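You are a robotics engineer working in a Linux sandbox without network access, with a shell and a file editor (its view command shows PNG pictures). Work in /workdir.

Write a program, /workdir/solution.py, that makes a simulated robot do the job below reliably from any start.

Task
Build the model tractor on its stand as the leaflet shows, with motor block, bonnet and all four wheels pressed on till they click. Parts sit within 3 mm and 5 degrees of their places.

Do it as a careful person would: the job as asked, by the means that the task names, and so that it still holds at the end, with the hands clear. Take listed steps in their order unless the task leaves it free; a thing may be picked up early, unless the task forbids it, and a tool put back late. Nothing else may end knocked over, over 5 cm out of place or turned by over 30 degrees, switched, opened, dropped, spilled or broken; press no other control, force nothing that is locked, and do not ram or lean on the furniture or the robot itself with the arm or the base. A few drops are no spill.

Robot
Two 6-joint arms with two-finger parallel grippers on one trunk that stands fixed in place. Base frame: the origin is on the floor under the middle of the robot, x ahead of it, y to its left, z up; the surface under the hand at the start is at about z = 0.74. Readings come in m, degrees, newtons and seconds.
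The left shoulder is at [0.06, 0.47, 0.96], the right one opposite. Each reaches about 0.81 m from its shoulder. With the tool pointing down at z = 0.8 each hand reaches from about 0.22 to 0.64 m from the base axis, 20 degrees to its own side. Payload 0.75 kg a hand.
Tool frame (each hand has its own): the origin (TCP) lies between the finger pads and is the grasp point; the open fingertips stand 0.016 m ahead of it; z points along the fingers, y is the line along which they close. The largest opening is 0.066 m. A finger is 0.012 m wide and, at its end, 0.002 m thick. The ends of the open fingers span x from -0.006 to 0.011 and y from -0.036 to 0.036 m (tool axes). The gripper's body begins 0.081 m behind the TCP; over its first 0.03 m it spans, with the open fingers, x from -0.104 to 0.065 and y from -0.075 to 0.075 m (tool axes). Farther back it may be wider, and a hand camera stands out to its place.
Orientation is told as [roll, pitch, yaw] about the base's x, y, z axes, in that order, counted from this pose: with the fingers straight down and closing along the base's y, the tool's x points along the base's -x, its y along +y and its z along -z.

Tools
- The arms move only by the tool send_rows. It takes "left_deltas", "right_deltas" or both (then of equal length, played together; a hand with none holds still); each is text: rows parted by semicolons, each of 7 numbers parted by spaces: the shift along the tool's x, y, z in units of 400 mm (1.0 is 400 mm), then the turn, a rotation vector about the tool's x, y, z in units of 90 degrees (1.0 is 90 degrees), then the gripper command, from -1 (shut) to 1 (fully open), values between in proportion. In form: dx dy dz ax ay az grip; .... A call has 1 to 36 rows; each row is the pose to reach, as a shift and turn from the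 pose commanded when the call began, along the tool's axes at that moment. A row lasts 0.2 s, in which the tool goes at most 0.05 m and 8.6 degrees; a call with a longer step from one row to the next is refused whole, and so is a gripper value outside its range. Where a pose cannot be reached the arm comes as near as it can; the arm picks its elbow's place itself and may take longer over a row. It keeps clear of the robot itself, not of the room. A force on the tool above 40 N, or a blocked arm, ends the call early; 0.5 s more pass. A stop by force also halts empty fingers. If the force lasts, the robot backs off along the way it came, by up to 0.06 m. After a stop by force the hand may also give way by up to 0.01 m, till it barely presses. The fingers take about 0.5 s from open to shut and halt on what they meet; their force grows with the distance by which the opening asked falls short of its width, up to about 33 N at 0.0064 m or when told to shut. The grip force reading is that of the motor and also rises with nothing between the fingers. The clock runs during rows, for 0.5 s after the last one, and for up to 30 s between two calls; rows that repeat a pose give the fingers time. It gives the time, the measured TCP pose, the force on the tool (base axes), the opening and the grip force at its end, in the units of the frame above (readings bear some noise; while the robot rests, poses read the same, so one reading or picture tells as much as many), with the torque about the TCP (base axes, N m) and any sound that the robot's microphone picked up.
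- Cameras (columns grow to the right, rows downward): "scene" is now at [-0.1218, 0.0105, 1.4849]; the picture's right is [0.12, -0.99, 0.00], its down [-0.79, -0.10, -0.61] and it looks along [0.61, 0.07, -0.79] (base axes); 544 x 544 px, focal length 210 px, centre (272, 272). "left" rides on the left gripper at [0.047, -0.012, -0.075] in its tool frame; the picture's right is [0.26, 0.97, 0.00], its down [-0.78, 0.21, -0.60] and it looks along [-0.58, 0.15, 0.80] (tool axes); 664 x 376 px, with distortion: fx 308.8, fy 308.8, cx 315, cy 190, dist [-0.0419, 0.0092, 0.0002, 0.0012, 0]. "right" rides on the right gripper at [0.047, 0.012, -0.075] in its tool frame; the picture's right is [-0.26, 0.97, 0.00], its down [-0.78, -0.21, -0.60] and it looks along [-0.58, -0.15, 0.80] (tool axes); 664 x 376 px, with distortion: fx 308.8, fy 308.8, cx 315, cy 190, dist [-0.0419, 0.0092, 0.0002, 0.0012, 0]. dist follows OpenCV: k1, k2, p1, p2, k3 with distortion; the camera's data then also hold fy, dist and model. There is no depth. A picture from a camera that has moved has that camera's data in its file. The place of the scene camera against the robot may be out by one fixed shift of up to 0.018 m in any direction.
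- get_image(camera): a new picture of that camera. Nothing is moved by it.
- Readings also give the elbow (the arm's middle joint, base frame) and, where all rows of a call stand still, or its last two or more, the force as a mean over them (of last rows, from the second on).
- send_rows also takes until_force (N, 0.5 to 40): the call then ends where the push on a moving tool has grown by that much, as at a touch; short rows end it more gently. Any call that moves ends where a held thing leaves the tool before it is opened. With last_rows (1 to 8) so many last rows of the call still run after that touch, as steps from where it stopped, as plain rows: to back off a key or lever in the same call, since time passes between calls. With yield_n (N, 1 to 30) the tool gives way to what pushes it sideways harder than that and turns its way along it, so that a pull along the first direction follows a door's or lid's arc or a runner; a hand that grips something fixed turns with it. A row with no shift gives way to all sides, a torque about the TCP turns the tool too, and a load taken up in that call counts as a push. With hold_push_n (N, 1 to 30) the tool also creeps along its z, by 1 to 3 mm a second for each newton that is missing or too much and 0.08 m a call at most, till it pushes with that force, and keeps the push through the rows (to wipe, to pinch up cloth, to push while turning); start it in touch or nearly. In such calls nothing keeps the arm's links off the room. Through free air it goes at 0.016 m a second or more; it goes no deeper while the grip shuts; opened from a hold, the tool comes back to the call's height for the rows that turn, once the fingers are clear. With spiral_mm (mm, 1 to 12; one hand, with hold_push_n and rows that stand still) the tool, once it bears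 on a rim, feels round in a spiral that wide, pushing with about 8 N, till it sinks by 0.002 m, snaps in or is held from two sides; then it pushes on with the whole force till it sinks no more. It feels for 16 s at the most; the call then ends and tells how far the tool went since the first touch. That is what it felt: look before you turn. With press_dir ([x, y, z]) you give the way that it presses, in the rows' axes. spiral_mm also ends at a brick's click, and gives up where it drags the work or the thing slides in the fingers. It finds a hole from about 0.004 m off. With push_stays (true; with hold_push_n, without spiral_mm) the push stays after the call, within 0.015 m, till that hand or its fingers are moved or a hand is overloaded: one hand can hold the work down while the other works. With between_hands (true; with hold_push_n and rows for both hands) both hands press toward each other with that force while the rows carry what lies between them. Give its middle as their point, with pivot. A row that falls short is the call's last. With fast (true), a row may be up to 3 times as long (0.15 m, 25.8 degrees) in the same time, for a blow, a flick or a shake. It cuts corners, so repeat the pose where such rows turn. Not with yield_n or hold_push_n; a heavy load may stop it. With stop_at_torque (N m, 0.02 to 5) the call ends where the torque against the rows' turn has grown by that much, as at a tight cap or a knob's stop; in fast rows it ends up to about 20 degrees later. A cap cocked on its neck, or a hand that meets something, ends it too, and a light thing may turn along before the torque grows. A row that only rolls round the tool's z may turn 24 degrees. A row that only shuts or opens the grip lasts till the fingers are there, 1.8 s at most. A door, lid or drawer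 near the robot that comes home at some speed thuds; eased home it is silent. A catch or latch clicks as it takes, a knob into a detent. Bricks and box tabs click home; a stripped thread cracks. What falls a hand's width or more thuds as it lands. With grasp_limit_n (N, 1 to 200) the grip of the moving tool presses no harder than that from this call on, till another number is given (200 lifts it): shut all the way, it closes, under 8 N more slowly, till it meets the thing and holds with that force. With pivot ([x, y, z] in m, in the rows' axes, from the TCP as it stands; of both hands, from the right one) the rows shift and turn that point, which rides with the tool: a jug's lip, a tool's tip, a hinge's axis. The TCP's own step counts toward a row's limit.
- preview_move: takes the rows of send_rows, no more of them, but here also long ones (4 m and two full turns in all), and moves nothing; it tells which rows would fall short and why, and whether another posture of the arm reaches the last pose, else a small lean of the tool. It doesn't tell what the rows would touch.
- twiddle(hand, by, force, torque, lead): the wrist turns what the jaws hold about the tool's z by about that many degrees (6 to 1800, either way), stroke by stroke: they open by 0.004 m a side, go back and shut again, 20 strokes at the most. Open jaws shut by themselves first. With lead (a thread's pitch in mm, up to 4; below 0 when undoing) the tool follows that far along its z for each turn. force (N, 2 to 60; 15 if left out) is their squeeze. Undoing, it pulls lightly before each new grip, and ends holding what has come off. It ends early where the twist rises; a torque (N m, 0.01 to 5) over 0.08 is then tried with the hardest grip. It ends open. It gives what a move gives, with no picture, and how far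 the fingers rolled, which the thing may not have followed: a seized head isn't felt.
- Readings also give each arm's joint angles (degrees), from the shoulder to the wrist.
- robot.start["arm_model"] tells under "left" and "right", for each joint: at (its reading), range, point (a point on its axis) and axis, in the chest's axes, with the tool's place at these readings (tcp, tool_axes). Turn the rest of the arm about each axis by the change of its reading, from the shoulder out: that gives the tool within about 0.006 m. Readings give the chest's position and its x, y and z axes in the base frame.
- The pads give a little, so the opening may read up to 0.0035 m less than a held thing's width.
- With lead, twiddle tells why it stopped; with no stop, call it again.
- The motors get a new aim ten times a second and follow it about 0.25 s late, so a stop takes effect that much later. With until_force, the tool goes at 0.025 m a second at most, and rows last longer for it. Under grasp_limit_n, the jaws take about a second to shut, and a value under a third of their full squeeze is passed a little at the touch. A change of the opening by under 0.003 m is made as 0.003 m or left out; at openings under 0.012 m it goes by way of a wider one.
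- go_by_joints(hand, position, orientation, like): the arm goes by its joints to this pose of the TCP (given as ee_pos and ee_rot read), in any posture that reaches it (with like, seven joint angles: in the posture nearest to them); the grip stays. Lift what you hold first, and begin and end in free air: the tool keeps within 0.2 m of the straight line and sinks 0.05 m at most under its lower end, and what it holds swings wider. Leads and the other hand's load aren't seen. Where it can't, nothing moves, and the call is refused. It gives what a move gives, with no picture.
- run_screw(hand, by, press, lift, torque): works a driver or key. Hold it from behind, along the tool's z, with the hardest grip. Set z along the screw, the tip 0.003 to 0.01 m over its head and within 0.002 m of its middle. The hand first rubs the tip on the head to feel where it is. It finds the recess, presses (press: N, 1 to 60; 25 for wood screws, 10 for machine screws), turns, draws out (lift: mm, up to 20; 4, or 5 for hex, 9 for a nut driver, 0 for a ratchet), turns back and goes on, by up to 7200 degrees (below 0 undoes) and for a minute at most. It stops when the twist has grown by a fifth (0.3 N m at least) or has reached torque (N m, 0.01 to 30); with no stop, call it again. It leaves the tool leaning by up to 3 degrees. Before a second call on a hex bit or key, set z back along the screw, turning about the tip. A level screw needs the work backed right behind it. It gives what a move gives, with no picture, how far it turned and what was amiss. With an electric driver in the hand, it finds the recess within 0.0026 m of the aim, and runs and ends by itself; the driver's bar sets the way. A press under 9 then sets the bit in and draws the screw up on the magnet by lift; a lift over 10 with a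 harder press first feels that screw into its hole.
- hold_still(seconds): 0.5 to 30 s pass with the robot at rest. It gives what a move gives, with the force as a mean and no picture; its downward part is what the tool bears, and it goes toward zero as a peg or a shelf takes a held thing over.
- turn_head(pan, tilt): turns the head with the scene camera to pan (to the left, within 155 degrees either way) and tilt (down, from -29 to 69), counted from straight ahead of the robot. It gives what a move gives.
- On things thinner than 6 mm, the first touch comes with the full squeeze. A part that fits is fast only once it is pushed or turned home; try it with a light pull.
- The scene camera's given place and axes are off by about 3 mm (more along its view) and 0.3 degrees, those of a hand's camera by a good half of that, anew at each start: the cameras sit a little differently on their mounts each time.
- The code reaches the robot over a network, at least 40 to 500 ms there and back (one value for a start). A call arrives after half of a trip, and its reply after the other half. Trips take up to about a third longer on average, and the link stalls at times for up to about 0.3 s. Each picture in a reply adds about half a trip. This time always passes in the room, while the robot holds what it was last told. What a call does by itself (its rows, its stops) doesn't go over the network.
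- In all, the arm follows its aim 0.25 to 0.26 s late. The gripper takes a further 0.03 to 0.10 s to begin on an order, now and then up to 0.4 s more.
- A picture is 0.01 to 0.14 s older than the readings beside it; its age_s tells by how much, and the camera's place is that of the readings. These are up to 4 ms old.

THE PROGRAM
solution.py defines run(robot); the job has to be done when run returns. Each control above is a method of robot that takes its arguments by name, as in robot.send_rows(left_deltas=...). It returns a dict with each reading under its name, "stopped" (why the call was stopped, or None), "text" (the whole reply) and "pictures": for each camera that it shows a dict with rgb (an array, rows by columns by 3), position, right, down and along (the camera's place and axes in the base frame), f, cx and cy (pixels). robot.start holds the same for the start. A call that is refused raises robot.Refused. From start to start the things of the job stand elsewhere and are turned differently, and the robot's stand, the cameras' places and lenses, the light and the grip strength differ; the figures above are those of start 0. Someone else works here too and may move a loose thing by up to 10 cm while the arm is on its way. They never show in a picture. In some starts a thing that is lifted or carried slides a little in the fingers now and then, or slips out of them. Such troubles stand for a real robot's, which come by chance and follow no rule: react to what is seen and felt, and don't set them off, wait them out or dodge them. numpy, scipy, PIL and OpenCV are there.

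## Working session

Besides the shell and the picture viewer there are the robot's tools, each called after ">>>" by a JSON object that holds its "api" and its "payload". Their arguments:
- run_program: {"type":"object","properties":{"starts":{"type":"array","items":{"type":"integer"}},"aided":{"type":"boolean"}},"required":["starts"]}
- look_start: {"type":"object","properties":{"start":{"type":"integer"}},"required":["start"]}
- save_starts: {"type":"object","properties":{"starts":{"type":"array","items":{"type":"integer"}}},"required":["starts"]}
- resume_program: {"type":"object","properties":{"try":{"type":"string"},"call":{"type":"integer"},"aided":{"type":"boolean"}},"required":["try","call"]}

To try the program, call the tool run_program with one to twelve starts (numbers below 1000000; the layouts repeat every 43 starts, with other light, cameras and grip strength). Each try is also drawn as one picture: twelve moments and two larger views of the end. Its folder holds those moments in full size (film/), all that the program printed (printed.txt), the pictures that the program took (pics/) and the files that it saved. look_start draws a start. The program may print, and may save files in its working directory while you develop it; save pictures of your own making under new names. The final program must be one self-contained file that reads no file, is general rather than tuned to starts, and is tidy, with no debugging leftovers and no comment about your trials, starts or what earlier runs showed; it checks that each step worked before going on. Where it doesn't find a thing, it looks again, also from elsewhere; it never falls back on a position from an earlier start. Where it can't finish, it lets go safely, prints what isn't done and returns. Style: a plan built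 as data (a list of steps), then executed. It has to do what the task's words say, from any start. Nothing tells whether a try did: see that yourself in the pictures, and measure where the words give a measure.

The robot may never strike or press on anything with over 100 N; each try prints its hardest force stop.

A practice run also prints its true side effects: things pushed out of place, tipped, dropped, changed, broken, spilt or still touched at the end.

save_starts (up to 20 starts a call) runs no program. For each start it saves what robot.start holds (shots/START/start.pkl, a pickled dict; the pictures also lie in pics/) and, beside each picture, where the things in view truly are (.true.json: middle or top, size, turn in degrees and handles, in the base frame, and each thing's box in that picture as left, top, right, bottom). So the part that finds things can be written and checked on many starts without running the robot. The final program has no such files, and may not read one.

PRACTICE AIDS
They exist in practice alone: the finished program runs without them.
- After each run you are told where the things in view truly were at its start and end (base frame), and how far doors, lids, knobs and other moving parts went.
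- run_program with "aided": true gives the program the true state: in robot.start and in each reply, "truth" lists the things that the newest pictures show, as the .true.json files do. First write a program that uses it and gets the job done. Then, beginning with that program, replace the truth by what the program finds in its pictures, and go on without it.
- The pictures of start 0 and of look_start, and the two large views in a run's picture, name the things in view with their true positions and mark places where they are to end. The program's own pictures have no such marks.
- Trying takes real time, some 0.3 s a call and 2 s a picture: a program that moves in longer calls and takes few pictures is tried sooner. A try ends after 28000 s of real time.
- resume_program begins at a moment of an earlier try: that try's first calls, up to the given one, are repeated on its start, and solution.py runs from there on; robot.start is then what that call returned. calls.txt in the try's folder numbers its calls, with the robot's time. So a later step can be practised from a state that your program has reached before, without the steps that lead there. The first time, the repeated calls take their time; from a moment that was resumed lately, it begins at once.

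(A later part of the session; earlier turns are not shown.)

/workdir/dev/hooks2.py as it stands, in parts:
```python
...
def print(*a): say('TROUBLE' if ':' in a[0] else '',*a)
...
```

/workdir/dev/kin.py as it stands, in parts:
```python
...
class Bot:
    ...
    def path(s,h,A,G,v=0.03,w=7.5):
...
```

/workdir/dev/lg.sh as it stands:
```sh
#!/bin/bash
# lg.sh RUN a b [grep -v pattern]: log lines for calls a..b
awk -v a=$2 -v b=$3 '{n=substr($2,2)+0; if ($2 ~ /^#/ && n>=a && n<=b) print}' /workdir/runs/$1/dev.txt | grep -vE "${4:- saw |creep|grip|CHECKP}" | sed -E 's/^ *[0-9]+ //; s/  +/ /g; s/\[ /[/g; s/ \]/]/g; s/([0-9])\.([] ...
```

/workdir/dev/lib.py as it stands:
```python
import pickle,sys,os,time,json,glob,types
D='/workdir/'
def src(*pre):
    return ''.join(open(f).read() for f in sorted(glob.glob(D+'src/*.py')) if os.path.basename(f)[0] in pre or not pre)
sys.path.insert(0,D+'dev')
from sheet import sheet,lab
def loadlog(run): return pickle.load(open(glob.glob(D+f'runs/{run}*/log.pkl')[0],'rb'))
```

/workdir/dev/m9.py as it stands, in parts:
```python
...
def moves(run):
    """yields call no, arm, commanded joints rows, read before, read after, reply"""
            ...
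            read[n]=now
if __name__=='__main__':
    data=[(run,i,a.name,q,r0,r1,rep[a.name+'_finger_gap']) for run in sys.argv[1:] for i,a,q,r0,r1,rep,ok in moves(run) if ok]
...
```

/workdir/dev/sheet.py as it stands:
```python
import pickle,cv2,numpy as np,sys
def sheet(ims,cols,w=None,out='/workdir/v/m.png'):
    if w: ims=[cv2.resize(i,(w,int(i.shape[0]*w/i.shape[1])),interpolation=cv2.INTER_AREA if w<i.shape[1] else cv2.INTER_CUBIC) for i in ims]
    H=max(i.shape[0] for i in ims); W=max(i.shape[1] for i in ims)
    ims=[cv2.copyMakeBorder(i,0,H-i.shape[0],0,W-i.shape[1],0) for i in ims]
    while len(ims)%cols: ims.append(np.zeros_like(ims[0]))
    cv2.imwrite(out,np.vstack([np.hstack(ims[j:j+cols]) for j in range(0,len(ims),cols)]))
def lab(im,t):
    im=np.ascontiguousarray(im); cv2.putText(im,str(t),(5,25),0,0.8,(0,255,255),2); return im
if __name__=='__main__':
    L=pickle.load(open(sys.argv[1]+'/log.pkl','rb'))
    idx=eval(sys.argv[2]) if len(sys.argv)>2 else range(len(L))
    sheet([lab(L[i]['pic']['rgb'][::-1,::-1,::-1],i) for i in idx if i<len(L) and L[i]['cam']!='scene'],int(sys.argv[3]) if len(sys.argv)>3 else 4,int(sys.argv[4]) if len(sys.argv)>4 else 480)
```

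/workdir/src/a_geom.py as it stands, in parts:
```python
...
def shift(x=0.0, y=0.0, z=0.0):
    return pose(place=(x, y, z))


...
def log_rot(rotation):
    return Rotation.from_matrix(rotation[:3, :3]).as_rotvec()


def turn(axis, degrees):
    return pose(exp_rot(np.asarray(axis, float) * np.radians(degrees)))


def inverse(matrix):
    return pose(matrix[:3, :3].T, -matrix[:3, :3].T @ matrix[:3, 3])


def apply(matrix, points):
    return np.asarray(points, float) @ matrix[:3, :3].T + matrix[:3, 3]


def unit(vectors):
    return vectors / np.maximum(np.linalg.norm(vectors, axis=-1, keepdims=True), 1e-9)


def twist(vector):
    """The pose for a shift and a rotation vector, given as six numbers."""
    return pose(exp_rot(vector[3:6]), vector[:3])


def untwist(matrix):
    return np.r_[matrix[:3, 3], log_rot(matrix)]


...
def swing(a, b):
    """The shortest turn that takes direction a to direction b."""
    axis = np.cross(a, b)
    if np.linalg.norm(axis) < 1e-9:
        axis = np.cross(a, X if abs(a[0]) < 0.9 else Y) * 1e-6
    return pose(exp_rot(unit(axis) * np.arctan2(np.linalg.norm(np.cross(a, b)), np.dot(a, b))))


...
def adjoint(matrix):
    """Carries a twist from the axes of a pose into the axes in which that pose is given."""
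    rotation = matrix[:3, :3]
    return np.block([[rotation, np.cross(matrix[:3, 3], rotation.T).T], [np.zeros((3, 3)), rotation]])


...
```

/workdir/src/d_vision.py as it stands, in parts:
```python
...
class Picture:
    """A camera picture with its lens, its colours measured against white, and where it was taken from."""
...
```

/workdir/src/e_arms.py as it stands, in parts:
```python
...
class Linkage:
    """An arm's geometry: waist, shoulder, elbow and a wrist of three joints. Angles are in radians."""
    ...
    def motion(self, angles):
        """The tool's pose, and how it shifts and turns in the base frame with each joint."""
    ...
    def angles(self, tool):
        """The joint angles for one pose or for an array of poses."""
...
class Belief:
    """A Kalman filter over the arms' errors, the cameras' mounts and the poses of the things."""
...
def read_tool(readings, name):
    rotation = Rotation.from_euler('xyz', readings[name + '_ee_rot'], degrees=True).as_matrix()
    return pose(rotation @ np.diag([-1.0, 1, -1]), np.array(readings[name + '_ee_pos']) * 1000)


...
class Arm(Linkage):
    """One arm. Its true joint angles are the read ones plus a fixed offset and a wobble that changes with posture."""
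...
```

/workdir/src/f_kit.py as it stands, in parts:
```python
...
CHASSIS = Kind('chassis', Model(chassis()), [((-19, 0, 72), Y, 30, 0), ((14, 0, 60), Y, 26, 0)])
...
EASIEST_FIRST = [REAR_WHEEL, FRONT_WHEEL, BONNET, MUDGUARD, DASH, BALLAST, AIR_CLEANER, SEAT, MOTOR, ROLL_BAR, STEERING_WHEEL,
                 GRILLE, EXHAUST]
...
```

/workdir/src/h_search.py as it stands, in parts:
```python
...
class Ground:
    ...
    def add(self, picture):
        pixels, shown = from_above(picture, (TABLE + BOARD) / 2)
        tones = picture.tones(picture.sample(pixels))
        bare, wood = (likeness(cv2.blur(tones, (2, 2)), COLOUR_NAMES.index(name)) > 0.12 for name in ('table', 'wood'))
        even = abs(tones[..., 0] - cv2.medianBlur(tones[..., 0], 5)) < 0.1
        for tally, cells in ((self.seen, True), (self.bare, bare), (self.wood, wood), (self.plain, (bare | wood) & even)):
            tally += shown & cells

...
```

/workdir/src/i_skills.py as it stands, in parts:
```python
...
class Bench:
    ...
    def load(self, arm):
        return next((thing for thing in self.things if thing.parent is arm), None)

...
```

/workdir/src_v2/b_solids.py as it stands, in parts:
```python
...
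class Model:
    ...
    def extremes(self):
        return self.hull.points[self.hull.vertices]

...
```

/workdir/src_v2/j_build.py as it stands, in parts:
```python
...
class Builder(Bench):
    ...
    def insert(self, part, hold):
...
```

View /workdir/v/m.png

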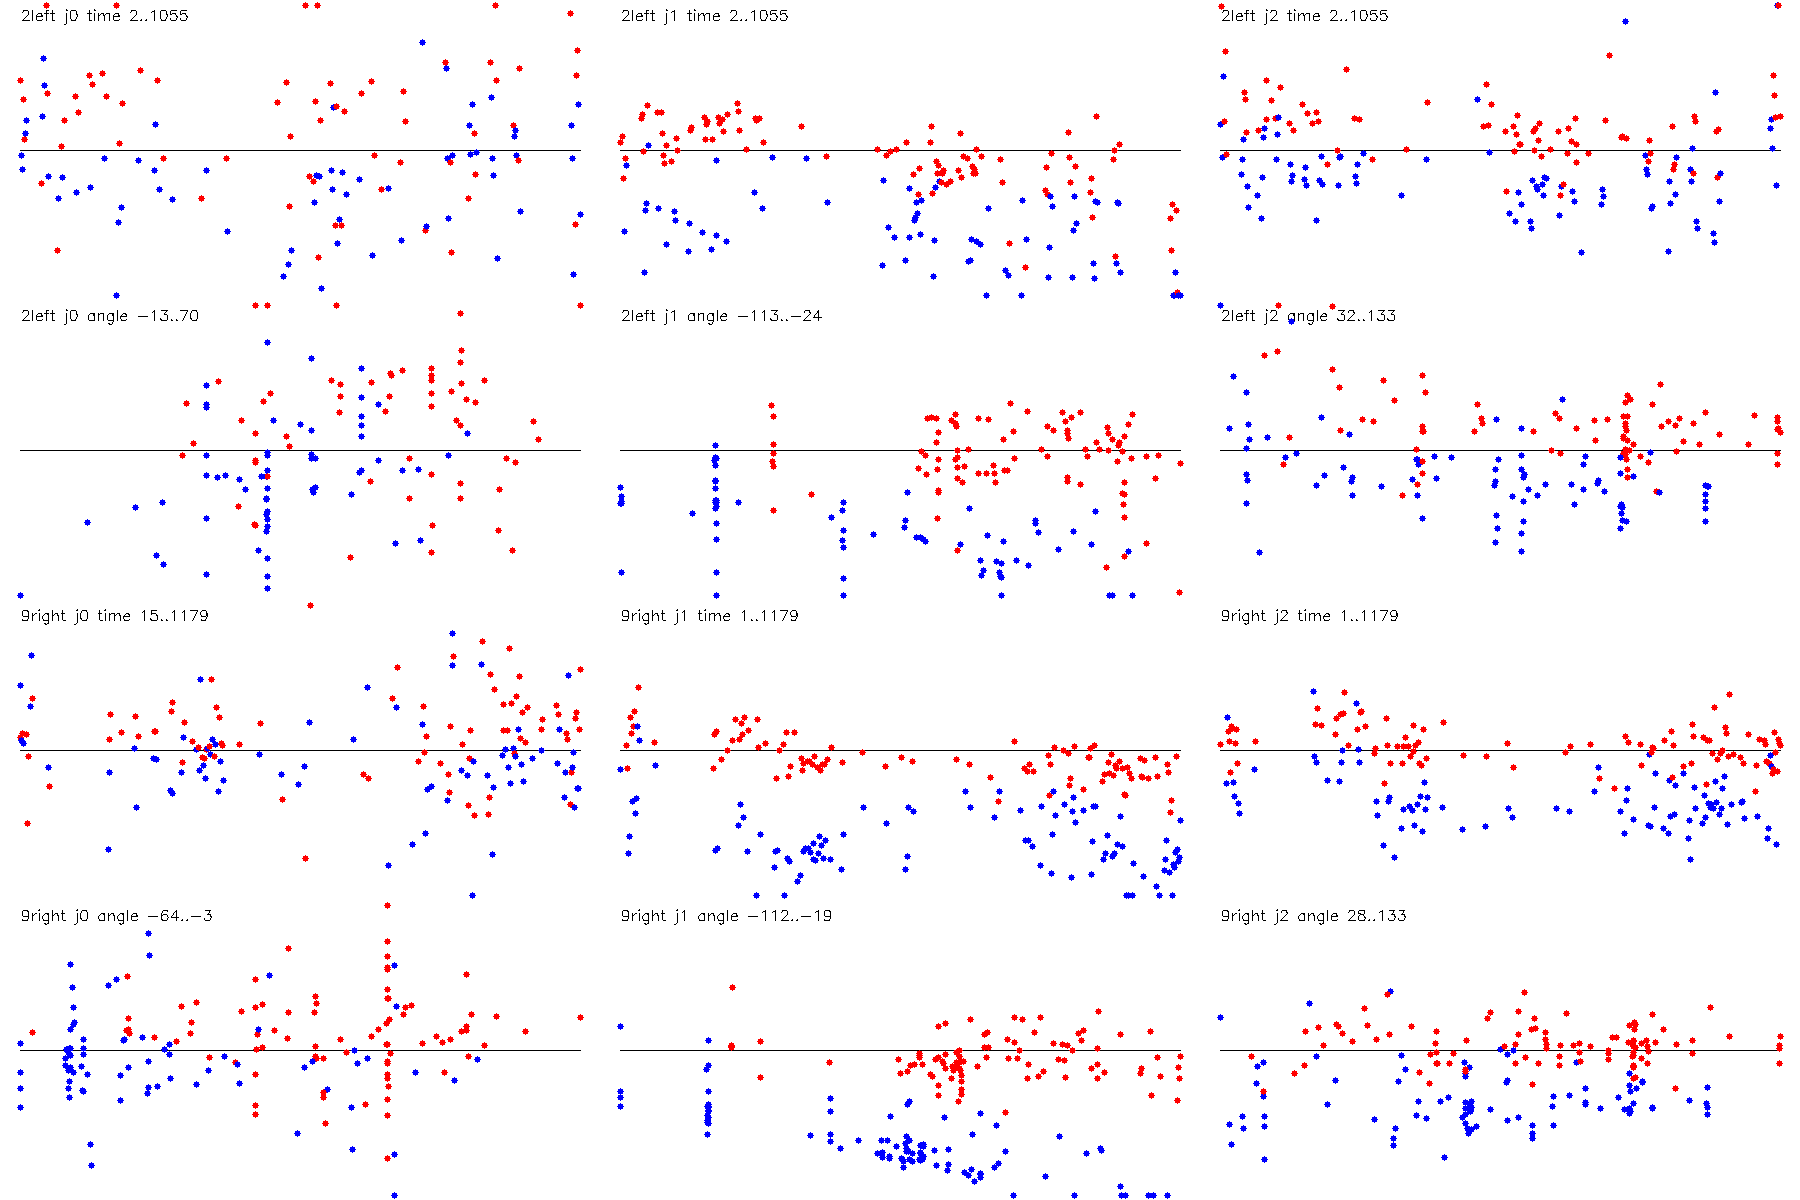

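```bash
cd /workdir; export OMP_NUM_THREADS=1 OPENBLAS_NUM_THREADS=1; cat > dev/m12.py <<'E'
import sys; sys.path.insert(0,'/workdir/dev')
from m9 import *
np.set_printoptions(precision=2)
rows=[]
for run in ('013_start2','013_start3','013_start4','013_start9'):
    L=loadlog(run); gb={n:[i for i,(name,kw,rep) in enumerate(L['calls'],1) if name=='go_by_joints' and kw['hand']==n] for n in('left','right')}
    cnt={}
    for i,a,q,r0,r1,rep,ok in moves(run):
        past=[g for g in gb[a.name] if g<i]
        if not past or not ok: continue
        key=(run,a.name,past[-1]); cnt[key]=cnt.get(key,0)+1
        q=np.degrees(q); mv=np.flatnonzero(abs(np.diff(q,axis=0)).max(1)>1e-4)
        if len(mv)<3 or abs(q[-1]-q[0]).max()<8: continue
        tool,J=a.motion(r1); 
        Jw=J[2]+np.cross(J[3:].T,tool[:3,:3]@[0,0,-120])[:,2]   # dz/dq of the hand's middle
        for j in range(6):
            d=np.diff(q[:,j]); s=np.sign(d[mv[-1]]); k=mv[-1]
            while k>0 and np.sign(d[k-1])==s: k-=1
            if abs(q[-1,j]-q[k,j])<2.5: continue
            rows.append((j,s,Jw[j]/1000,q[-1,j]-np.degrees(r1[j]),cnt[key],int(run[-1])*2+(a.name=='left')))
R=np.array(rows)
def rfit(A,y):
    w=np.ones(len(y))
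    for _ in range(20):
        c=np.linalg.lstsq(A*w[:,None],y*w,rcond=None)[0]; e=y-A@c; s=1.48*np.median(abs(e)); w=1/np.sqrt(1+(e/(2*s))**2)
    return c,e,s
for j in range(6):
    D_=R[R[:,0]==j]
    for s in(1,-1):
        d=D_[D_[:,1]==s]; A=np.c_[np.ones(len(d)),d[:,2]][:,:1 if j in(0,5) else 2]; c,e,sg=rfit(A,d[:,3])
        print(j,s,len(d),c,'x',np.percentile(d[:,2],[5,50,95]),'sd %.2f'%sg,'by age',[round(1.48*np.median(abs(e[(d[:,4]>=a)&(d[:,4]<b)])),2).item() for a,b in((0,10),(10,30),(30,80),(80,999))],'by run',np.array([np.median(e[d[:,5]==k]) for k in np.unique(d[:,5])]))
E
python3 dev/m12.py 2>&1 | grep -v Warn
```

```text
0 1 291 [0.07] x [0. 0. 0.] sd 0.18 by age [0.18, 0.16, 0.23, 0.19] by run [-0.03  0.05 -0.07  0.07  0.02  0.    0.09]
0 -1 282 [-0.07] x [0. 0. 0.] sd 0.15 by age [0.13, 0.15, 0.16, 0.15] by run [ 0.01 -0.03 -0.05  0.    0.01  0.01 -0.  ]
1 1 381 [0.32 1.3 ] x [-0.58 -0.45 -0.29] sd 0.24 by age [0.28, 0.24, 0.21, 0.25] by run [ 0.02 -0.15  0.04 -0.1  -0.03  0.04  0.1 ]
1 -1 314 [0.14 4.29] x [-0.53 -0.35 -0.18] sd 0.21 by age [0.21, 0.13, 0.21, 0.23] by run [-0.04 -0.06  0.25 -0.11  0.   -0.    0.01]
2 1 361 [0.16 0.64] x [-0.3  -0.27 -0.2 ] sd 0.29 by age [0.27, 0.28, 0.26, 0.34] by run [-0.08  0.21 -0.1   0.02  0.02  0.04 -0.03]
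2 -1 335 [-0.29  2.07] x [-0.31 -0.27 -0.22] sd 0.34 by age [0.45, 0.27, 0.37, 0.33] by run [ 0.02  0.17 -0.08  0.14 -0.01 -0.06 -0.01]
3 1 173 [0.11 7.28] x [-0.    0.    0.03] sd 0.22 by age [0.19, 0.21, 0.25, 0.25] by run [-0.04  0.03 -0.04  0.08  0.03  0.   -0.01]
3 -1 151 [-0.15  6.94] x [-0.03 -0.01  0.  ] sd 0.19 by age [0.18, 0.18, 0.25, 0.23] by run [ 0.01  0.04  0.09  0.05 -0.03 -0.04 -0.01]
4 1 269 [ 0.17 -0.06] x [-0.01  0.    0.  ] sd 0.28 by age [0.35, 0.27, 0.3, 0.27] by run [ 0.05 -0.09  0.06 -0.19 -0.02  0.04 -0.1 ]
4 -1 340 [-0.19  3.93] x [-0.03 -0.    0.01] sd 0.31 by age [0.28, 0.28, 0.31, 0.32] by run [ 0.07 -0.    0.02 -0.01 -0.04 -0.01 -0.07]
5 1 259 [0.15] x [-0. -0.  0.] sd 0.28 by age [0.24, 0.3, 0.32, 0.31] by run [-0.05 -0.09 -0.13  0.13 -0.04  0.03  0.03]
5 -1 292 [-0.18] x [-0. -0.  0.] sd 0.27 by age [0.25, 0.33, 0.26, 0.27] by run [ 0.02 -0.04 -0.21 -0.09  0.03 -0.01  0.07]
```

```bash
cd /workdir; export OMP_NUM_THREADS=1 OPENBLAS_NUM_THREADS=1; dev/lg.sh 013_start4 223 228 "CHECKP" 150; dev/lg.sh 013_start9 1136 1144 "CHECKP" 150;  grep -h "TROUBLE fit the exhaust" -B4 runs/013_start2/dev.txt | cut -c1-200 | tail -12; python3 dev/ov.py 013_start4 '[266,268,270,272]' 2 1000
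```

```text
#224 saw l dash 0.44 163 [-0.3 0.3 -0.3] [0.3 -0 -0.2]
#225 creep [-0.7 -0.2 0.2] 0.3
#226 creep [2.2 -1 1.2] 0.4
#228 TROUBLE fit the dash: the fingers did not get round the dash
#1137 saw r exhaust 0.52 80 [-0.1 -1.1 -1.7] [-0.7 -0.1 -0.1]
#1138 creep [2.1 2 4.8] 0.9
#1139 creep [-0.6 -2.1 -3.8] 0.5
#1141 grip 0 gap 10.1 33.4
#1141 < pick exhaust@[630 -193 757] tilt88 yaw29
#1143 saw r exhaust 0.54 92 [-0 -0.2 -0.1] [-0.4 -0.6 -0.3]
#1143 FITTING exhaust right z [-0.46 0.73 -0.51] x [0.3 -0.4 -0.9]
#1144 >> heard: thud | stopped in row 12 (right hand): the held thing left the tool; the commanded pose is now the measured one
#1144 TROUBLE fit the exhaust: the exhaust slipped out of the fingers
2888 #1119 CHECKPOINT 16 1119
2888 #1119 ===== 17 fit the exhaust
2892 #1120      grip 66.0 gap 66.0 0.0
2904 #1124    ways 1153/0.54 1151/0.53 123/0.26
2913 #1125 TROUBLE fit the exhaust: the hand was held up on its way
2921 #1128   saw r chassis 0.35 1095 [-1.5 -1.1 -1.2] [ 0.1  0.1 -0. ]
2921 #1128 < refind_chassis  cpu3.5
2928 #1129 TROUBLE fit the exhaust: the hand was held up on its way
2933 #1132   saw r chassis 0.35 1105 [-0.5  0.9 -1.3] [ 0.2  0.  -0.1]
2933 #1132 < refind_chassis  cpu2.3
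2944 #1136    ways 1045/0.48 1034/0.48 113/0.26
2953 #1137 TROUBLE fit the exhaust: the hand was held up on its way
```

View /workdir/v/m.png

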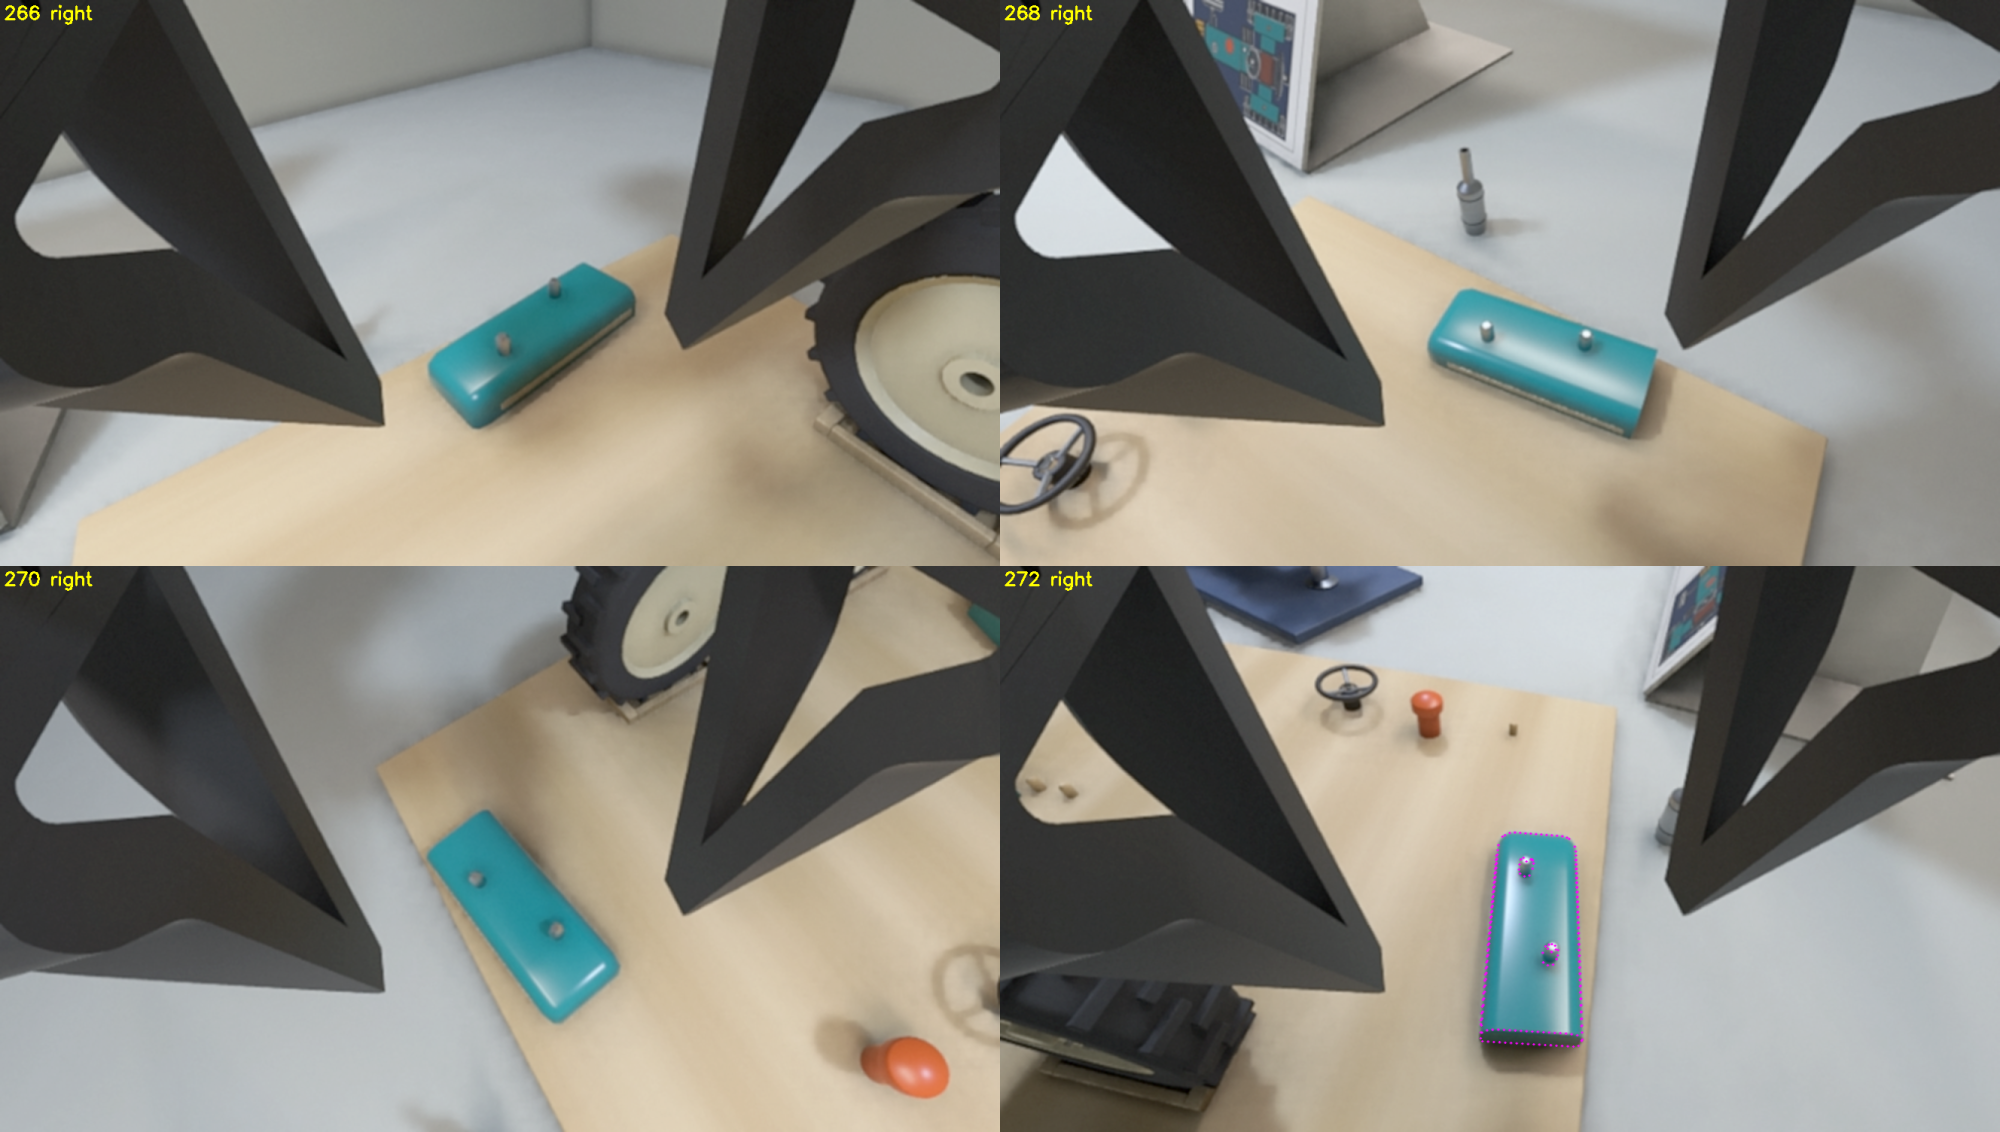

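```bash
cd /workdir; export OMP_NUM_THREADS=1 OPENBLAS_NUM_THREADS=1; python3 - <<'E'
import json,glob,collections,re,numpy as np
S=collections.defaultdict(set)
for f in glob.glob('shots/*/pics/*scene*.true.json'):
    d=json.load(open(f)); d=d if isinstance(d,list) else d.get('things',d.get('truth'))
    for t in d:
        if 'size' in t: S[t['name']].add(tuple(int(round(x*1000)) for x in t['size']))
for k,v in S.items(): print(k,list(v)[:4],len(v))
for f in sorted(glob.glob('runs/013*/dev.txt')):
    E=[]
    for l in open(f):
        if 'TROUBLE' in l and 'wheel' in l: break
        m=re.search(r'#(\d+) +saw (.) (.*?) [\d.]+ \d+ \[(.*?)\] \[(.*?)\]',l)
        if m and int(m[1])>30 and m[3]!='fingers':
            d=np.array(m[4].split(),float); E.append((np.linalg.norm(d),int(m[1]),m[2],m[3]))
    print(f[-14:-8],np.percentile([e[0] for e in E],[50,75,90,97]).round(1),[(round(e[0],1).item(),)+e[1:] for e in sorted(E)[::-1][:7]])
E
```

```text
tractor chassis on its stand [(124, 210, 88)] 1
radiator grille [(43, 16, 30)] 1
dash and fuel tank [(30, 23, 44)] 1
steering wheel [(32, 32, 17)] 1
exhaust stack [(12, 12, 48)] 1
air cleaner [(16, 16, 22)] 1
brown tractor seat [(30, 28, 35)] 1
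roll bar [(50, 10, 80)] 1
front ballast [(34, 18, 18)] 1
mudguard [(32, 56, 34)] 1
grey motor block [(28, 58, 38)] 1
teal bonnet [(33, 81, 22)] 1
rear tractor wheel [(83, 83, 22)] 1
front tractor wheel [(47, 47, 14)] 1
start2 [0.5 1.  1.6 2.8] [(3.8, 274, 'l', 'dash'), (3.5, 74, 'l', 'chassis'), (2.7, 169, 'l', 'motor block'), (2.0, 274, 'l', 'chassis'), (1.9, 78, 'r', 'chassis'), (1.6, 284, 'l', 'chassis'), (1.6, 306, 'r', 'chassis')]
start3 [1.1 1.8 2.7 3.4] [(3.5, 332, 'r', 'bonnet'), (3.5, 283, 'r', 'bonnet'), (3.4, 301, 'l', 'chassis'), (3.3, 299, 'r', 'bonnet'), (3.3, 134, 'r', 'chassis'), (3.3, 271, 'r', 'bonnet'), (3.1, 75, 'l', 'chassis')]
start4 [0.5 1.2 2.5 3.8] [(5.5, 74, 'l', 'chassis'), (4.0, 331, 'r', 'rear wheel'), (3.7, 318, 'r', 'rear wheel'), (3.6, 312, 'r', 'rear wheel'), (2.7, 115, 'l', 'motor block'), (2.7, 322, 'l', 'chassis'), (2.4, 158, 'r', 'chassis')]
start9 [0.7 1.2 1.8 2.8] [(5.5, 72, 'l', 'chassis'), (3.6, 86, 'l', 'motor block'), (2.7, 310, 'l', 'chassis'), (2.4, 265, 'r', 'bonnet'), (2.0, 254, 'r', 'chassis'), (1.9, 57, 'l', 'chassis'), (1.8, 213, 'r', 'bonnet')]
```

```bash
cd /workdir; cat src/h_search.py
```

```text
# ---------------------------------------------------------------- finding the parts


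def from_above(picture, height):
    """The pixel of each cell of the table at this height, and which cells the picture shows."""
    points = apply(inverse(picture.pose), np.dstack([CELLS, np.full(CELLS.shape[:2], height)]))
    pixels = picture.project(points)
    distance = np.linalg.norm(points, axis=2)
    shown = picture.shows(pixels, distance + 150) & (points[..., 2] > 0.6 * distance) & (distance < 450)
    shown &= picture.pose[2, 3] - height > 0.5 * distance
    return np.where(shown[..., None], pixels, 0).astype(np.float32), shown


def blurred(image, sigma):
    return cv2.GaussianBlur(image.astype(np.float32), (0, 0), sigma)


def corner_strength(picture):
    """High where sharp edges of several directions lie close together, as on a part and not on a shadow or a rim."""
    field = edge_field(np.log(picture.rgb + 40), 0.2) * cv2.erode(np.isinf(picture.blocked).astype(np.float32), np.ones((7, 7)))[..., None]
    strength = np.linalg.norm(field, axis=2)
    return blurred(strength ** 2, 9) - np.linalg.norm(blurred(field * strength[..., None], 9), axis=2)


class Ground:
    """The table from above: where it is bare, where the boards lie, and where a part may be set down."""

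    def __init__(self):
        self.seen, self.bare, self.wood, self.plain = np.zeros((4, *CELLS.shape[:2]), np.float32)

    def add(self, picture):
        pixels, shown = from_above(picture, (TABLE + BOARD) / 2)
        tones = picture.tones(picture.sample(pixels))
        bare, wood = (likeness(cv2.blur(tones, (2, 2)), COLOUR_NAMES.index(name)) > 0.12 for name in ('table', 'wood'))
        even = abs(tones[..., 0] - cv2.medianBlur(tones[..., 0], 5)) < 0.1
        for tally, cells in ((self.seen, True), (self.bare, bare), (self.wood, wood), (self.plain, (bare | wood) & even)):
            tally += shown & cells

    def most(self, tally, share=0.5):
        return (tally > share * self.seen).astype(np.uint8)

    @property
    def front(self):
        """The x of the table's near edge."""
        share = (self.bare + self.wood).sum(1) / (self.seen.sum(1) + 30)
        return CELLS[np.argmax(np.convolve(share > 0.5, np.ones(5))[4:] == 5), 0, 0] + CELL

    @property
    def boards(self):
        """The cells that the boards cover, with their rims."""
        wood = cv2.morphologyEx(self.most(self.wood), cv2.MORPH_OPEN, np.ones((7, 7)))
        outlines = cv2.findContours(wood, cv2.RETR_EXTERNAL, cv2.CHAIN_APPROX_SIMPLE)[0]
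        boards = np.zeros_like(wood)
        for outline in sorted(outlines, key=cv2.contourArea)[-2:]:
            cv2.fillConvexPoly(boards, np.rint(cv2.boxPoints(cv2.minAreaRect(outline))).astype(np.int32), 1)
        return cv2.dilate(boards, None) > 0

    def heights(self):
        """How low a hand may go over each cell. It stays high over the far corners, which are no part of the job."""
        boards = self.boards
        across = CELLS[0, boards.any(0), 1]
        outside = (CELLS[..., 1] > across.max(initial=300) + 20) | (CELLS[..., 1] < across.min(initial=-300) - 60)
        return np.where(outside & (CELLS[..., 0] > self.front + 255), TABLE + 100, np.where(boards, BOARD, TABLE))

    def level_room(self):
        """For each cell, how far the plain ground of one height reaches round it."""
        plain = self.most(self.plain, 0.6) & (CELLS[..., 0] > self.front) & (self.heights() < TABLE + 50)
        boards = self.boards
        levels = (~boards, cv2.erode(boards.astype(np.uint8), np.ones((7, 7))))
        return sum(cv2.distanceTransform(plain & level, cv2.DIST_L2, 5) for level in levels) * CELL


def candidates(pictures, kind, front, count):
    """Places on the table where a small thing with the colours of this kind shows in all views, the likeliest first."""
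    colour, corners, seen = np.zeros((3, *CELLS.shape[:2]), np.float32)
    for picture in pictures:
        pixels, shown = from_above(picture, BOARD + 8)
        shown &= CELLS[..., 0] > front
        colour[shown] += colour_evidence(picture.tones(picture.sample(pixels)[shown]))[:, kind.model.main_colour].clip(0)
        corners += np.sqrt(cv2.remap(corner_strength(picture), pixels, None, cv2.INTER_LINEAR).clip(0)) * shown
        seen += shown
    colour, corners = (blurred(tally / (seen + 0.3), 2.5) for tally in (colour, corners))
    colour, corners = ((tally - blurred(tally, 12)).clip(0) for tally in (colour, corners))
    strength = corners * (colour + 0.05) * np.interp(CELLS[..., 0], front + np.array([370, 440]), (1, 0))
    peaks = np.argwhere((strength == cv2.dilate(strength, np.ones((15, 15)))) & (strength > 1e-4))
    return [np.r_[CELLS[tuple(peak)], BOARD + 8] for peak in sorted(peaks, key=lambda peak: -strength[tuple(peak)])[:count]]


def best_views(pictures, point, reach, count):
    """The pictures that show most of a ball round the point, from nearest."""
    ball = point + reach * unit(np.array(list(itertools.product((-1, 0, 1), (-1, 0, 1), (0, 1))), float))

    def worth(picture):
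        seen = apply(inverse(picture.pose), ball)
        distance = np.linalg.norm(point - picture.pose[:3, 3])
        return (picture.shows(picture.project(seen), distance + 150) & (seen[:, 2] > 0)).mean() ** 3 * 250 / distance

    return [picture for picture in sorted(pictures, key=worth)[::-1][:count] if worth(picture) > 0.08]


def socket_evidence(picture, kind, where):
    """From -1 to 1: whether the sockets that should face the camera show as dark spots."""
    facing = -unit(apply(inverse(where), picture.pose[:3, 3]))[2]
    if facing < 0.3 or not kind.sockets:
        return 0.0

    def brightness(points, percentile):
        return np.percentile(picture.sample(picture.pixels_of(apply(where, points))[None]).mean(2), percentile) + 10

    contrasts = [np.log(brightness(middle + circle(5.5, 16), 50) / brightness(middle + circle(1.3, 8), 30))
                 for middle in kind.sockets]
    return facing * np.clip(np.mean(contrasts) / 0.3 - 1, -1, 1)


@dataclass
class Sighting:
    """A pose that may explain some pictures, and the share of its edges that they show."""
    score: float
    pose: np.ndarray
    support: float = 0.0


def ranked(sightings):
    return sorted(sightings, key=lambda sighting: -sighting.score)


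class Search:
    """Seeks how a part of one kind lies near a point, in the two pictures that show that place best."""

    def __init__(self, pictures, kind, point):
        self.kind, self.model, self.point = kind, kind.model, point
        self.pictures = best_views(pictures, point, self.model.reach, 2)
        self.windows = [Window(picture, apply(inverse(picture.pose), point), 1.3 * self.model.reach + 25,
                               max(1.4, self.model.reach / 15)) for picture in self.pictures]

    def slid(self, where):
        """Slides a pose to its best place in each picture, and puts it where those lines of sight meet."""
        middle = apply(where, self.model.middle)
        lowest = apply(where, self.model.extremes)[:, 2].min()
        weight, pull, scores = np.outer(Z, Z) * 0.08, Z * 0.08 * (middle[2] - lowest + BOARD - 4), []
        for picture, window in zip(self.pictures, self.windows):
            score, in_camera = window.match(self.model, inverse(picture.pose) @ where)
            sight = picture.pose[:3, :3] @ unit(apply(in_camera, self.model.middle))
            across = np.eye(3) - np.outer(sight, sight)
            weight, pull, scores = weight + across, pull + across @ picture.pose[:3, 3], scores + [score]
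        return Sighting(np.mean(scores), moved(where, np.linalg.solve(weight, pull) - middle))

    def climbed(self, sighting):
        sighting = self.slid(sighting.pose)
        for degrees, axis in itertools.product((18, 11, 6), np.eye(3)):
            middle = shift(*apply(sighting.pose, self.model.middle))
            turned = [middle @ turn(axis, side * degrees) @ inverse(middle) @ sighting.pose for side in SIDES]
            sighting = ranked([sighting, *map(self.slid, turned)])[0]
        return sighting

    def polished(self, where):
        """Fits a pose to the edges, and tells how well it then explains the pictures."""
        model, (main, *rest) = self.model, self.pictures
        loose, slack = (adjoint(shift(*model.middle)) @ spread(*by) @ adjoint(shift(*model.middle)).T for by in ((5, 12), (1, 1)))
        where = main.pose @ fit_edges(main, model, inverse(main.pose) @ where, loose, (8, 6, 5, 4, 3), more_pictures=rest).in_camera
        fits = [fit_edges(picture, model, inverse(picture.pose) @ where, slack, (3, 2)) for picture in self.pictures]
        scores = [Window(picture, apply(fit.in_camera, model.middle), model.reach + 5, max(0.8, model.reach / 30))
                  .match(model, fit.in_camera, slide=False)[0] for picture, fit in zip(self.pictures, fits)]
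        support = sum(fit.support * fit.edges for fit in fits) / max(1, sum(fit.edges for fit in fits))
        sockets = sum(socket_evidence(picture, self.kind, picture.pose @ fit.in_camera) for picture, fit in zip(self.pictures, fits))
        upright = 1.1 if where[2, 2] > 0.85 else 1.0
        return Sighting(np.mean(scores) * (0.3 + support) * upright * (1 + 0.2 * sockets), where, support)

    def guesses(self, count):
        """The best few of the poses in which the part can rest, turned all ways."""
        turns = [turn(Z, yaw) @ lying for lying, _ in self.kind.rests for yaw in range(0, 360, 20)] if self.pictures else []
        tries = ranked(self.slid(self.kind.standing(turned, *self.point[:2], BOARD)) for turned in self.kind.unlike(turns, 10))
        distinct = self.kind.unlike([guess.pose for guess in tries], 35)[:count]
        return [guess for guess in tries if any(guess.pose is where for where in distinct)]

    def refined(self, guesses):
        climbs = ranked(map(self.climbed, guesses))
        return ranked(self.polished(guess.pose) for guess in climbs[:3] + guesses)[0]

    def right_way_round(self, sighting):
        """Compares all the ways in which the part could fill much the same space. The best comes first."""
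        for _ in range(3):
            ways = ranked([sighting] + [self.polished(sighting.pose @ flip) for flip in self.kind.flips])
            if ways[0].score < 1.05 * sighting.score:
                break
            sighting = ways[0]
        return ways
```

```bash
cd /workdir; export OMP_NUM_THREADS=1 OPENBLAS_NUM_THREADS=1; cat > dev/b1.py <<'E'
import sys; sys.path.insert(0,'/workdir/dev')
from lib import *
exec(src()); np.set_printoptions(precision=2,suppress=True,linewidth=190)
KINDS={k.name:k for k in [CHASSIS,*EASIEST_FIRST]}
TN={'motor block':'grey motor block','grille':'radiator grille','dash':'dash and fuel tank','bonnet':'teal bonnet','rear wheel':'rear tractor wheel','front wheel':'front tractor wheel','ballast':'front ballast','seat':'brown tractor seat','mudguard':'mudguard','roll bar':'roll bar','steering wheel':'steering wheel','air cleaner':'air cleaner','exhaust':'exhaust stack','chassis':'tractor chassis on its stand'}
def collect(run):
    s=int(run.split('start')[1]); L=loadlog(run); start=pickle.load(open(f'/workdir/shots/{s%43}/start.pkl','rb')); B=Belief()
    arms={n:Arm(n,start,B) for n in('left','right')}; out=[]
    for p in L['pics']:
        a=arms[p['cam']]; P=Picture(dict(p['pic'],rgb=np.zeros((2,2,3)))); q=a.angles(P.read_pose@inverse(a.camera.local))
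        prev=[a.angles(read_tool(r,a.name)) for n,k,r in L['calls'][:p['call']-1] if n!='get_image'][-2:]
        for name,inc,sup in p['fits']:
            if name=='fingers' or sup<0.28: continue
            ts=[t for t in p['truth'] or [] if t['name']==TN[name]]
            k=KINDS[name]; mid=(k.model.extremes.min(0)+k.model.extremes.max(0))/2
            est=apply(p['pose']@inc,mid)
            ts=[t for t in ts if np.linalg.norm(np.array(t['centre'])*1000-est)<16]
            if not ts: continue
            t=ts[0]
            if name=='chassis' and t['tilt']: continue
            if name!='chassis' and p['gap']<63 and np.linalg.norm(apply(inverse(p['tool']),est)-[3,0,16])<38 and abs(p['gap']-round(p['gap']))>=0 and name in held(L,p): continue
            out.append(dict(run=run,arm=a.name,q=q,dq=q-p['read'],name=name,inc=inc,mid=mid,true=np.array(t['centre'])*1000,yaw=t['yaw'],call=p['call'],link=(a.shoulder,a.upper,a.fore,a.hand),mount=a.camera.local))
    return out
def held(L,p):
    r=[r for n,k,r in L['calls'][:p['call']] if n!='get_image'][-1]
    return KINDS if r[p['cam']+'_finger_force']>10 else []
if __name__=='__main__':
    D_=[d for run in sys.argv[1:] for d in collect(run)]
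    pickle.dump(D_,open('/tmp/obs.pkl','wb')); print(len(D_),sum(d['name']=='chassis' for d in D_)); print(np.degrees(np.percentile([abs(d['dq']) for d in D_],[50,90,99],axis=0)))
E
python3 dev/b1.py 013_start2 013_start3 013_start4 013_start9
cat > dev/b2.py <<'E'
import sys; sys.path.insert(0,'/workdir/dev')
from b1 import *
D_=pickle.load(open('/tmp/obs.pkl','rb'))
def link(d):
    a=Linkage.__new__(Linkage); a.shoulder,a.upper,a.fore,a.hand=d['link']; return a
def feats(d,use):
    a=link(d); q=d['q']; tool,J=a.motion(q); cam=tool@d['mount']
    Jc=np.kron(np.eye(2),cam[:3,:3].T)@np.r_[J[:3]+np.cross(J[3:].T,cam[:3,3]-tool[:3,3]).T,J[3:]]
    lever=(J[2]+np.cross(J[3:].T,tool[:3,:3]@[-15,0,-120])[:,2])/1000
    r=np.pi/180; own=[(Jc*r,[1,1,1,3.5,3.5,3.5]),(np.diag([1,1,1,r,r,r]),[1.7]*3+[.2]*3)]; shared=[]
    if 'flex' in use: shared.append((Jc*lever*r,[3,3,3,30,30,30]))
    if 'flexown' in use: own.append((Jc*lever*r,[1,1,1,10,10,10]))
    if 'back' in use: shared.append((Jc*np.tanh(lever/.004)*r,[.5]*6))
    if 'sin' in use: own+=[(Jc*np.sin(q)*r,[.7]*6),(Jc*np.cos(q)*r,[.7]*6)]
    if 'sin2' in use: own+=[(Jc*np.sin(2*q)*r,[.3]*6),(Jc*np.cos(2*q)*r,[.3]*6)]
    if 'gain' in use: own+=[(Jc*q*r,[.5]*6)]
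    if 'tool' in use: own+=[(adjoint(inverse(d['mount']))*[1,1,1,r,r,r],[2]*3+[1.5]*3)]
    if 'base' in use: own+=[(adjoint(inverse(cam)@shift(*a.shoulder))*[1,1,1,r,r,r],[3]*3+[.5]*3)]
    if 'len' in use:
        cols=[]
        for at in('upper','fore','hand'):
            b=link(d); setattr(b,at,getattr(b,at)+1); cols.append(untwist(inverse(cam)@b.tool(q)@d['mount']))
        own+=[(np.array(cols).T,[2]*3)]
    return own,shared
def solve(use,show=False):
    groups=sorted({(d['run'],d['arm']) for d in D_}); periods=sorted({(d['run'],tuple(d['true']),d['yaw']) for d in D_ if d['name']=='chassis'}); kinds=list(KINDS)
    F=[feats(d,use) for d in D_]; no=sum(len(s) for _,s in F[0][0]); ns=sum(len(s) for _,s in F[0][1])
    sig=np.r_[np.tile(np.concatenate([s for _,s in F[0][0]]),len(groups)),np.concatenate([s for _,s in F[0][1]]+[[]]),np.tile([.4,.4,.3],len(periods)),np.tile([1,1,1],len(kinds))]
    x=np.zeros(len(sig)); w=np.ones(len(D_)); o1=no*len(groups); o2=o1+ns; o3=o2+3*len(periods)
    for it in range(6):
        A=[];y=[];E=[]
        for d,(own,sh),wi in zip(D_,F,w):
            g=groups.index((d['run'],d['arm'])); Jx=np.zeros((6,len(x))); Jx[:,g*no:g*no+no]=np.hstack([f for f,_ in own])
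            if ns: Jx[:,o1:o2]=np.hstack([f for f,_ in sh])
            off=x[g*no:g*no+6]; x0=x.copy(); x0[g*no:g*no+6]=0
            cam=link(d).tool(d['q']+np.radians(off))@d['mount']@twist(Jx@x0)
            c=apply(d['inc'],d['mid']); Jo=np.zeros((6,len(x)))
            if d['name']=='chassis':
                k=o2+3*periods.index((d['run'],tuple(d['true']),d['yaw'])); T=shift(*d['true'][:2]+x[k:k+2],784)@turn(Z,d['yaw']-90+x[k+2])
                Jo[:2,k:k+2]=np.eye(2); Jo[5,k+2]=np.pi/180
            else: T=shift(*d['true'])
            k=o3+3*kinds.index(d['name']); Ro=(cam@d['inc'])[:3,:3]; Jo[:3,k:k+3]=Ro; T=shift(*Ro@x[k:k+3])@T
            e=np.r_[apply(inverse(cam),T[:3,3])-c, cam[:3,:3].T@log_rot(T@inverse(cam@d['inc']))]
            Jm=np.r_[Jx[:3]+np.cross(Jx[3:].T,c).T,Jx[3:]]-np.kron(np.eye(2),cam[:3,:3].T)@Jo
            S=swing(Z,unit(c))[:3,:3].T; S=np.kron(np.eye(2),S); e=S@e; Jm=S@Jm
            s=np.array([.5,.5,.8,.004,.004,.004] if d['name']=='chassis' else [.6,.6,2,1e3,1e3,1e3])
            A.append(Jm/s[:,None]*wi); y.append(e/s*wi); E.append(np.r_[e[:3],np.degrees(e[3:]),np.linalg.norm(e/s)])
        A=np.vstack(A); y=np.concatenate(y); E=np.array(E); H=A.T@A+np.diag(sig**-2.); x=x+np.linalg.solve(H,A.T@y-x/sig**2)
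        if it>1: w=1/np.sqrt(1+(E[:,6]/5)**2)
    ch=np.array([d['name']=='chassis' for d in D_]); ev=25*np.log(1+(E[:,6]/5)**2).sum()+((x/sig)**2).sum()+np.linalg.slogdet(H*np.outer(sig,sig))[1]
    print(use,'ev %.0f'%ev,'chassis',np.sqrt((E[ch,:6]**2).mean(0)),'parts',np.sqrt((E[~ch,:3]**2).mean(0)),'shared',x[o1:o2])
    if show: print(x[:o1].reshape(len(groups),-1)[:,show:]); print({k:x[o3+3*i:o3+3*i+3].round(1).tolist() for i,k in enumerate(kinds)})
    return E
if __name__=='__main__':
    for use in ([],['flex'],['flexown'],['back'],['sin'],['sin','sin2'],['gain'],['tool'],['base'],['len']): solve(use)
E
python3 dev/b2.py
```

```text
335 126
[[0.06 0.1  0.17 0.06 0.11 0.08]
 [0.11 0.22 0.42 0.24 0.26 0.24]
 [0.17 0.34 0.66 0.51 0.49 0.45]]
[] ev 2160 chassis [0.45 0.52 0.86 0.21 0.2  0.13] parts [0.86 0.85 1.44] shared []
['flex'] ev 2175 chassis [0.46 0.52 0.85 0.2  0.21 0.13] parts [0.84 0.85 1.47] shared [ 0.   -0.46  0.72 -1.08 -3.34  5.87]
['flexown'] ev 2126 chassis [0.44 0.47 0.86 0.18 0.19 0.13] parts [0.8  0.81 1.45] shared []
['back'] ev 2178 chassis [0.46 0.52 0.86 0.2  0.2  0.13] parts [0.85 0.85 1.45] shared [ 0.    0.14 -0.13 -0.   -0.01  0.03]
['sin'] ev 2086 chassis [0.4  0.42 0.84 0.17 0.17 0.13] parts [0.64 0.7  1.5 ] shared []
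['sin', 'sin2'] ev 2131 chassis [0.39 0.4  0.83 0.16 0.17 0.12] parts [0.62 0.68 1.48] shared []
['gain'] ev 2047 chassis [0.42 0.46 0.86 0.17 0.19 0.13] parts [0.69 0.71 1.48] shared []
['tool'] ev 2217 chassis [0.45 0.52 0.86 0.2  0.21 0.14] parts [0.85 0.85 1.46] shared []
['base'] ev 1451 chassis [0.26 0.32 0.81 0.14 0.14 0.1 ] parts [0.36 0.37 1.15] shared []
['len'] ev 2079 chassis [0.42 0.5  0.86 0.19 0.19 0.12] parts [0.8  0.8  1.42] shared []
```

```bash
cd /workdir; export OMP_NUM_THREADS=1 OPENBLAS_NUM_THREADS=1; cat > dev/b3.py <<'E'
from b2 import *
solve(['base'],12)
for u in ('flex','flexown','back','sin','gain','tool','len'): solve(['base',u])
E=solve(['base'])
for d,e in sorted(zip(D_,E),key=lambda t:-t[1][6])[:8]: print(d['run'],d['call'],d['arm'],d['name'],e[:3],np.degrees(d['q']).round())
E
python3 dev/b3.py | cut -c1-420
```

```text
['base'] ev 1451 chassis [0.26 0.32 0.81 0.14 0.14 0.1 ] parts [0.36 0.37 1.15] shared []
[[-7.4  -1.42 -0.63  0.    0.07 -0.15]
 [ 0.65  0.32  0.92 -0.12 -0.25 -0.05]
 [ 5.55  0.41 -0.78 -0.12  0.31 -0.18]
 [ 3.24  0.07 -1.63  0.33  0.52 -0.07]
 [-0.76  3.93 -0.8  -0.33 -0.6   0.19]
 [-1.07 -1.92  0.59  0.14  0.57 -0.08]
 [ 1.35 -0.31  2.43  0.08 -0.58  0.11]
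 [-4.7   0.53  1.69  0.04  0.18 -0.01]]
{'chassis': [-0.1, -0.0, -0.4], 'rear wheel': [0.1, -0.0, 0.0], 'front wheel': [0.1, -0.0, -0.2], 'bonnet': [0.2, 0.0, 0.5], 'mudguard': [0.0, 0.3, 0.9], 'dash': [0.3, -0.2, -0.4], 'ballast': [-0.2, 0.2, 0.0], 'air cleaner': [-0.1, -0.1, 0.0], 'seat': [-0.0, -0.1, -0.2], 'motor block': [0.0, 1.2, 0.1], 'roll bar': [0.1, -0.2, -0.0], 'steering wheel': [-0.5, 0.2, 0.3], 'grille': [0.1, 0.0, -0.2], 'exhaust': [0.0, -0.2
['base', 'flex'] ev 1473 chassis [0.26 0.32 0.79 0.13 0.14 0.1 ] parts [0.36 0.38 1.15] shared [ 0.   -0.22  0.36 -1.32 -1.5  15.61]
['base', 'flexown'] ev 1494 chassis [0.25 0.3  0.77 0.13 0.14 0.1 ] parts [0.36 0.36 1.13] shared []
['base', 'back'] ev 1469 chassis [0.26 0.32 0.81 0.14 0.14 0.1 ] parts [0.36 0.37 1.15] shared [ 0.    0.03 -0.01 -0.    0.    0.1 ]
['base', 'sin'] ev 1619 chassis [0.24 0.29 0.68 0.13 0.13 0.1 ] parts [0.34 0.35 1.12] shared []
['base', 'gain'] ev 1541 chassis [0.25 0.31 0.72 0.13 0.14 0.1 ] parts [0.35 0.35 1.13] shared []
['base', 'tool'] ev 1514 chassis [0.26 0.32 0.8  0.14 0.14 0.1 ] parts [0.36 0.37 1.15] shared []
['base', 'len'] ev 1465 chassis [0.25 0.31 0.76 0.13 0.14 0.1 ] parts [0.35 0.36 1.13] shared []
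['base'] ev 1451 chassis [0.26 0.32 0.81 0.14 0.14 0.1 ] parts [0.36 0.37 1.15] shared []
013_start4 322 left rear wheel [-0.95  1.09 -5.68] [ 41. -37.  53.  24.  70. -82.]
013_start9 573 left front wheel [-1.12  1.68 -3.11] [ 43. -37.  78. -30.  81. 147.]
013_start4 3 left chassis [-0.49  0.01 -1.95] [ 55. -38.  39.   0.  90.  25.]
013_start2 18 right chassis [-0.25 -0.27 -0.37] [-49. -29.  35.  -0.  84.  -1.]
013_start9 22 right chassis [-0.44 -0.49 -1.62] [-46. -38.  53.  -0.  66.  52.]
013_start2 22 right chassis [-0.26 -0.54 -0.04] [-45. -41.  57.  -1.  64.  53.]
013_start2 1119 right chassis [-0.57 -0.1   2.03] [-61. -39.  47.  -0.  81. 118.]
013_start2 16 right chassis [-0.18 -0.07 -1.1 ] [-53. -34.  29.   0.  96. -25.]
```

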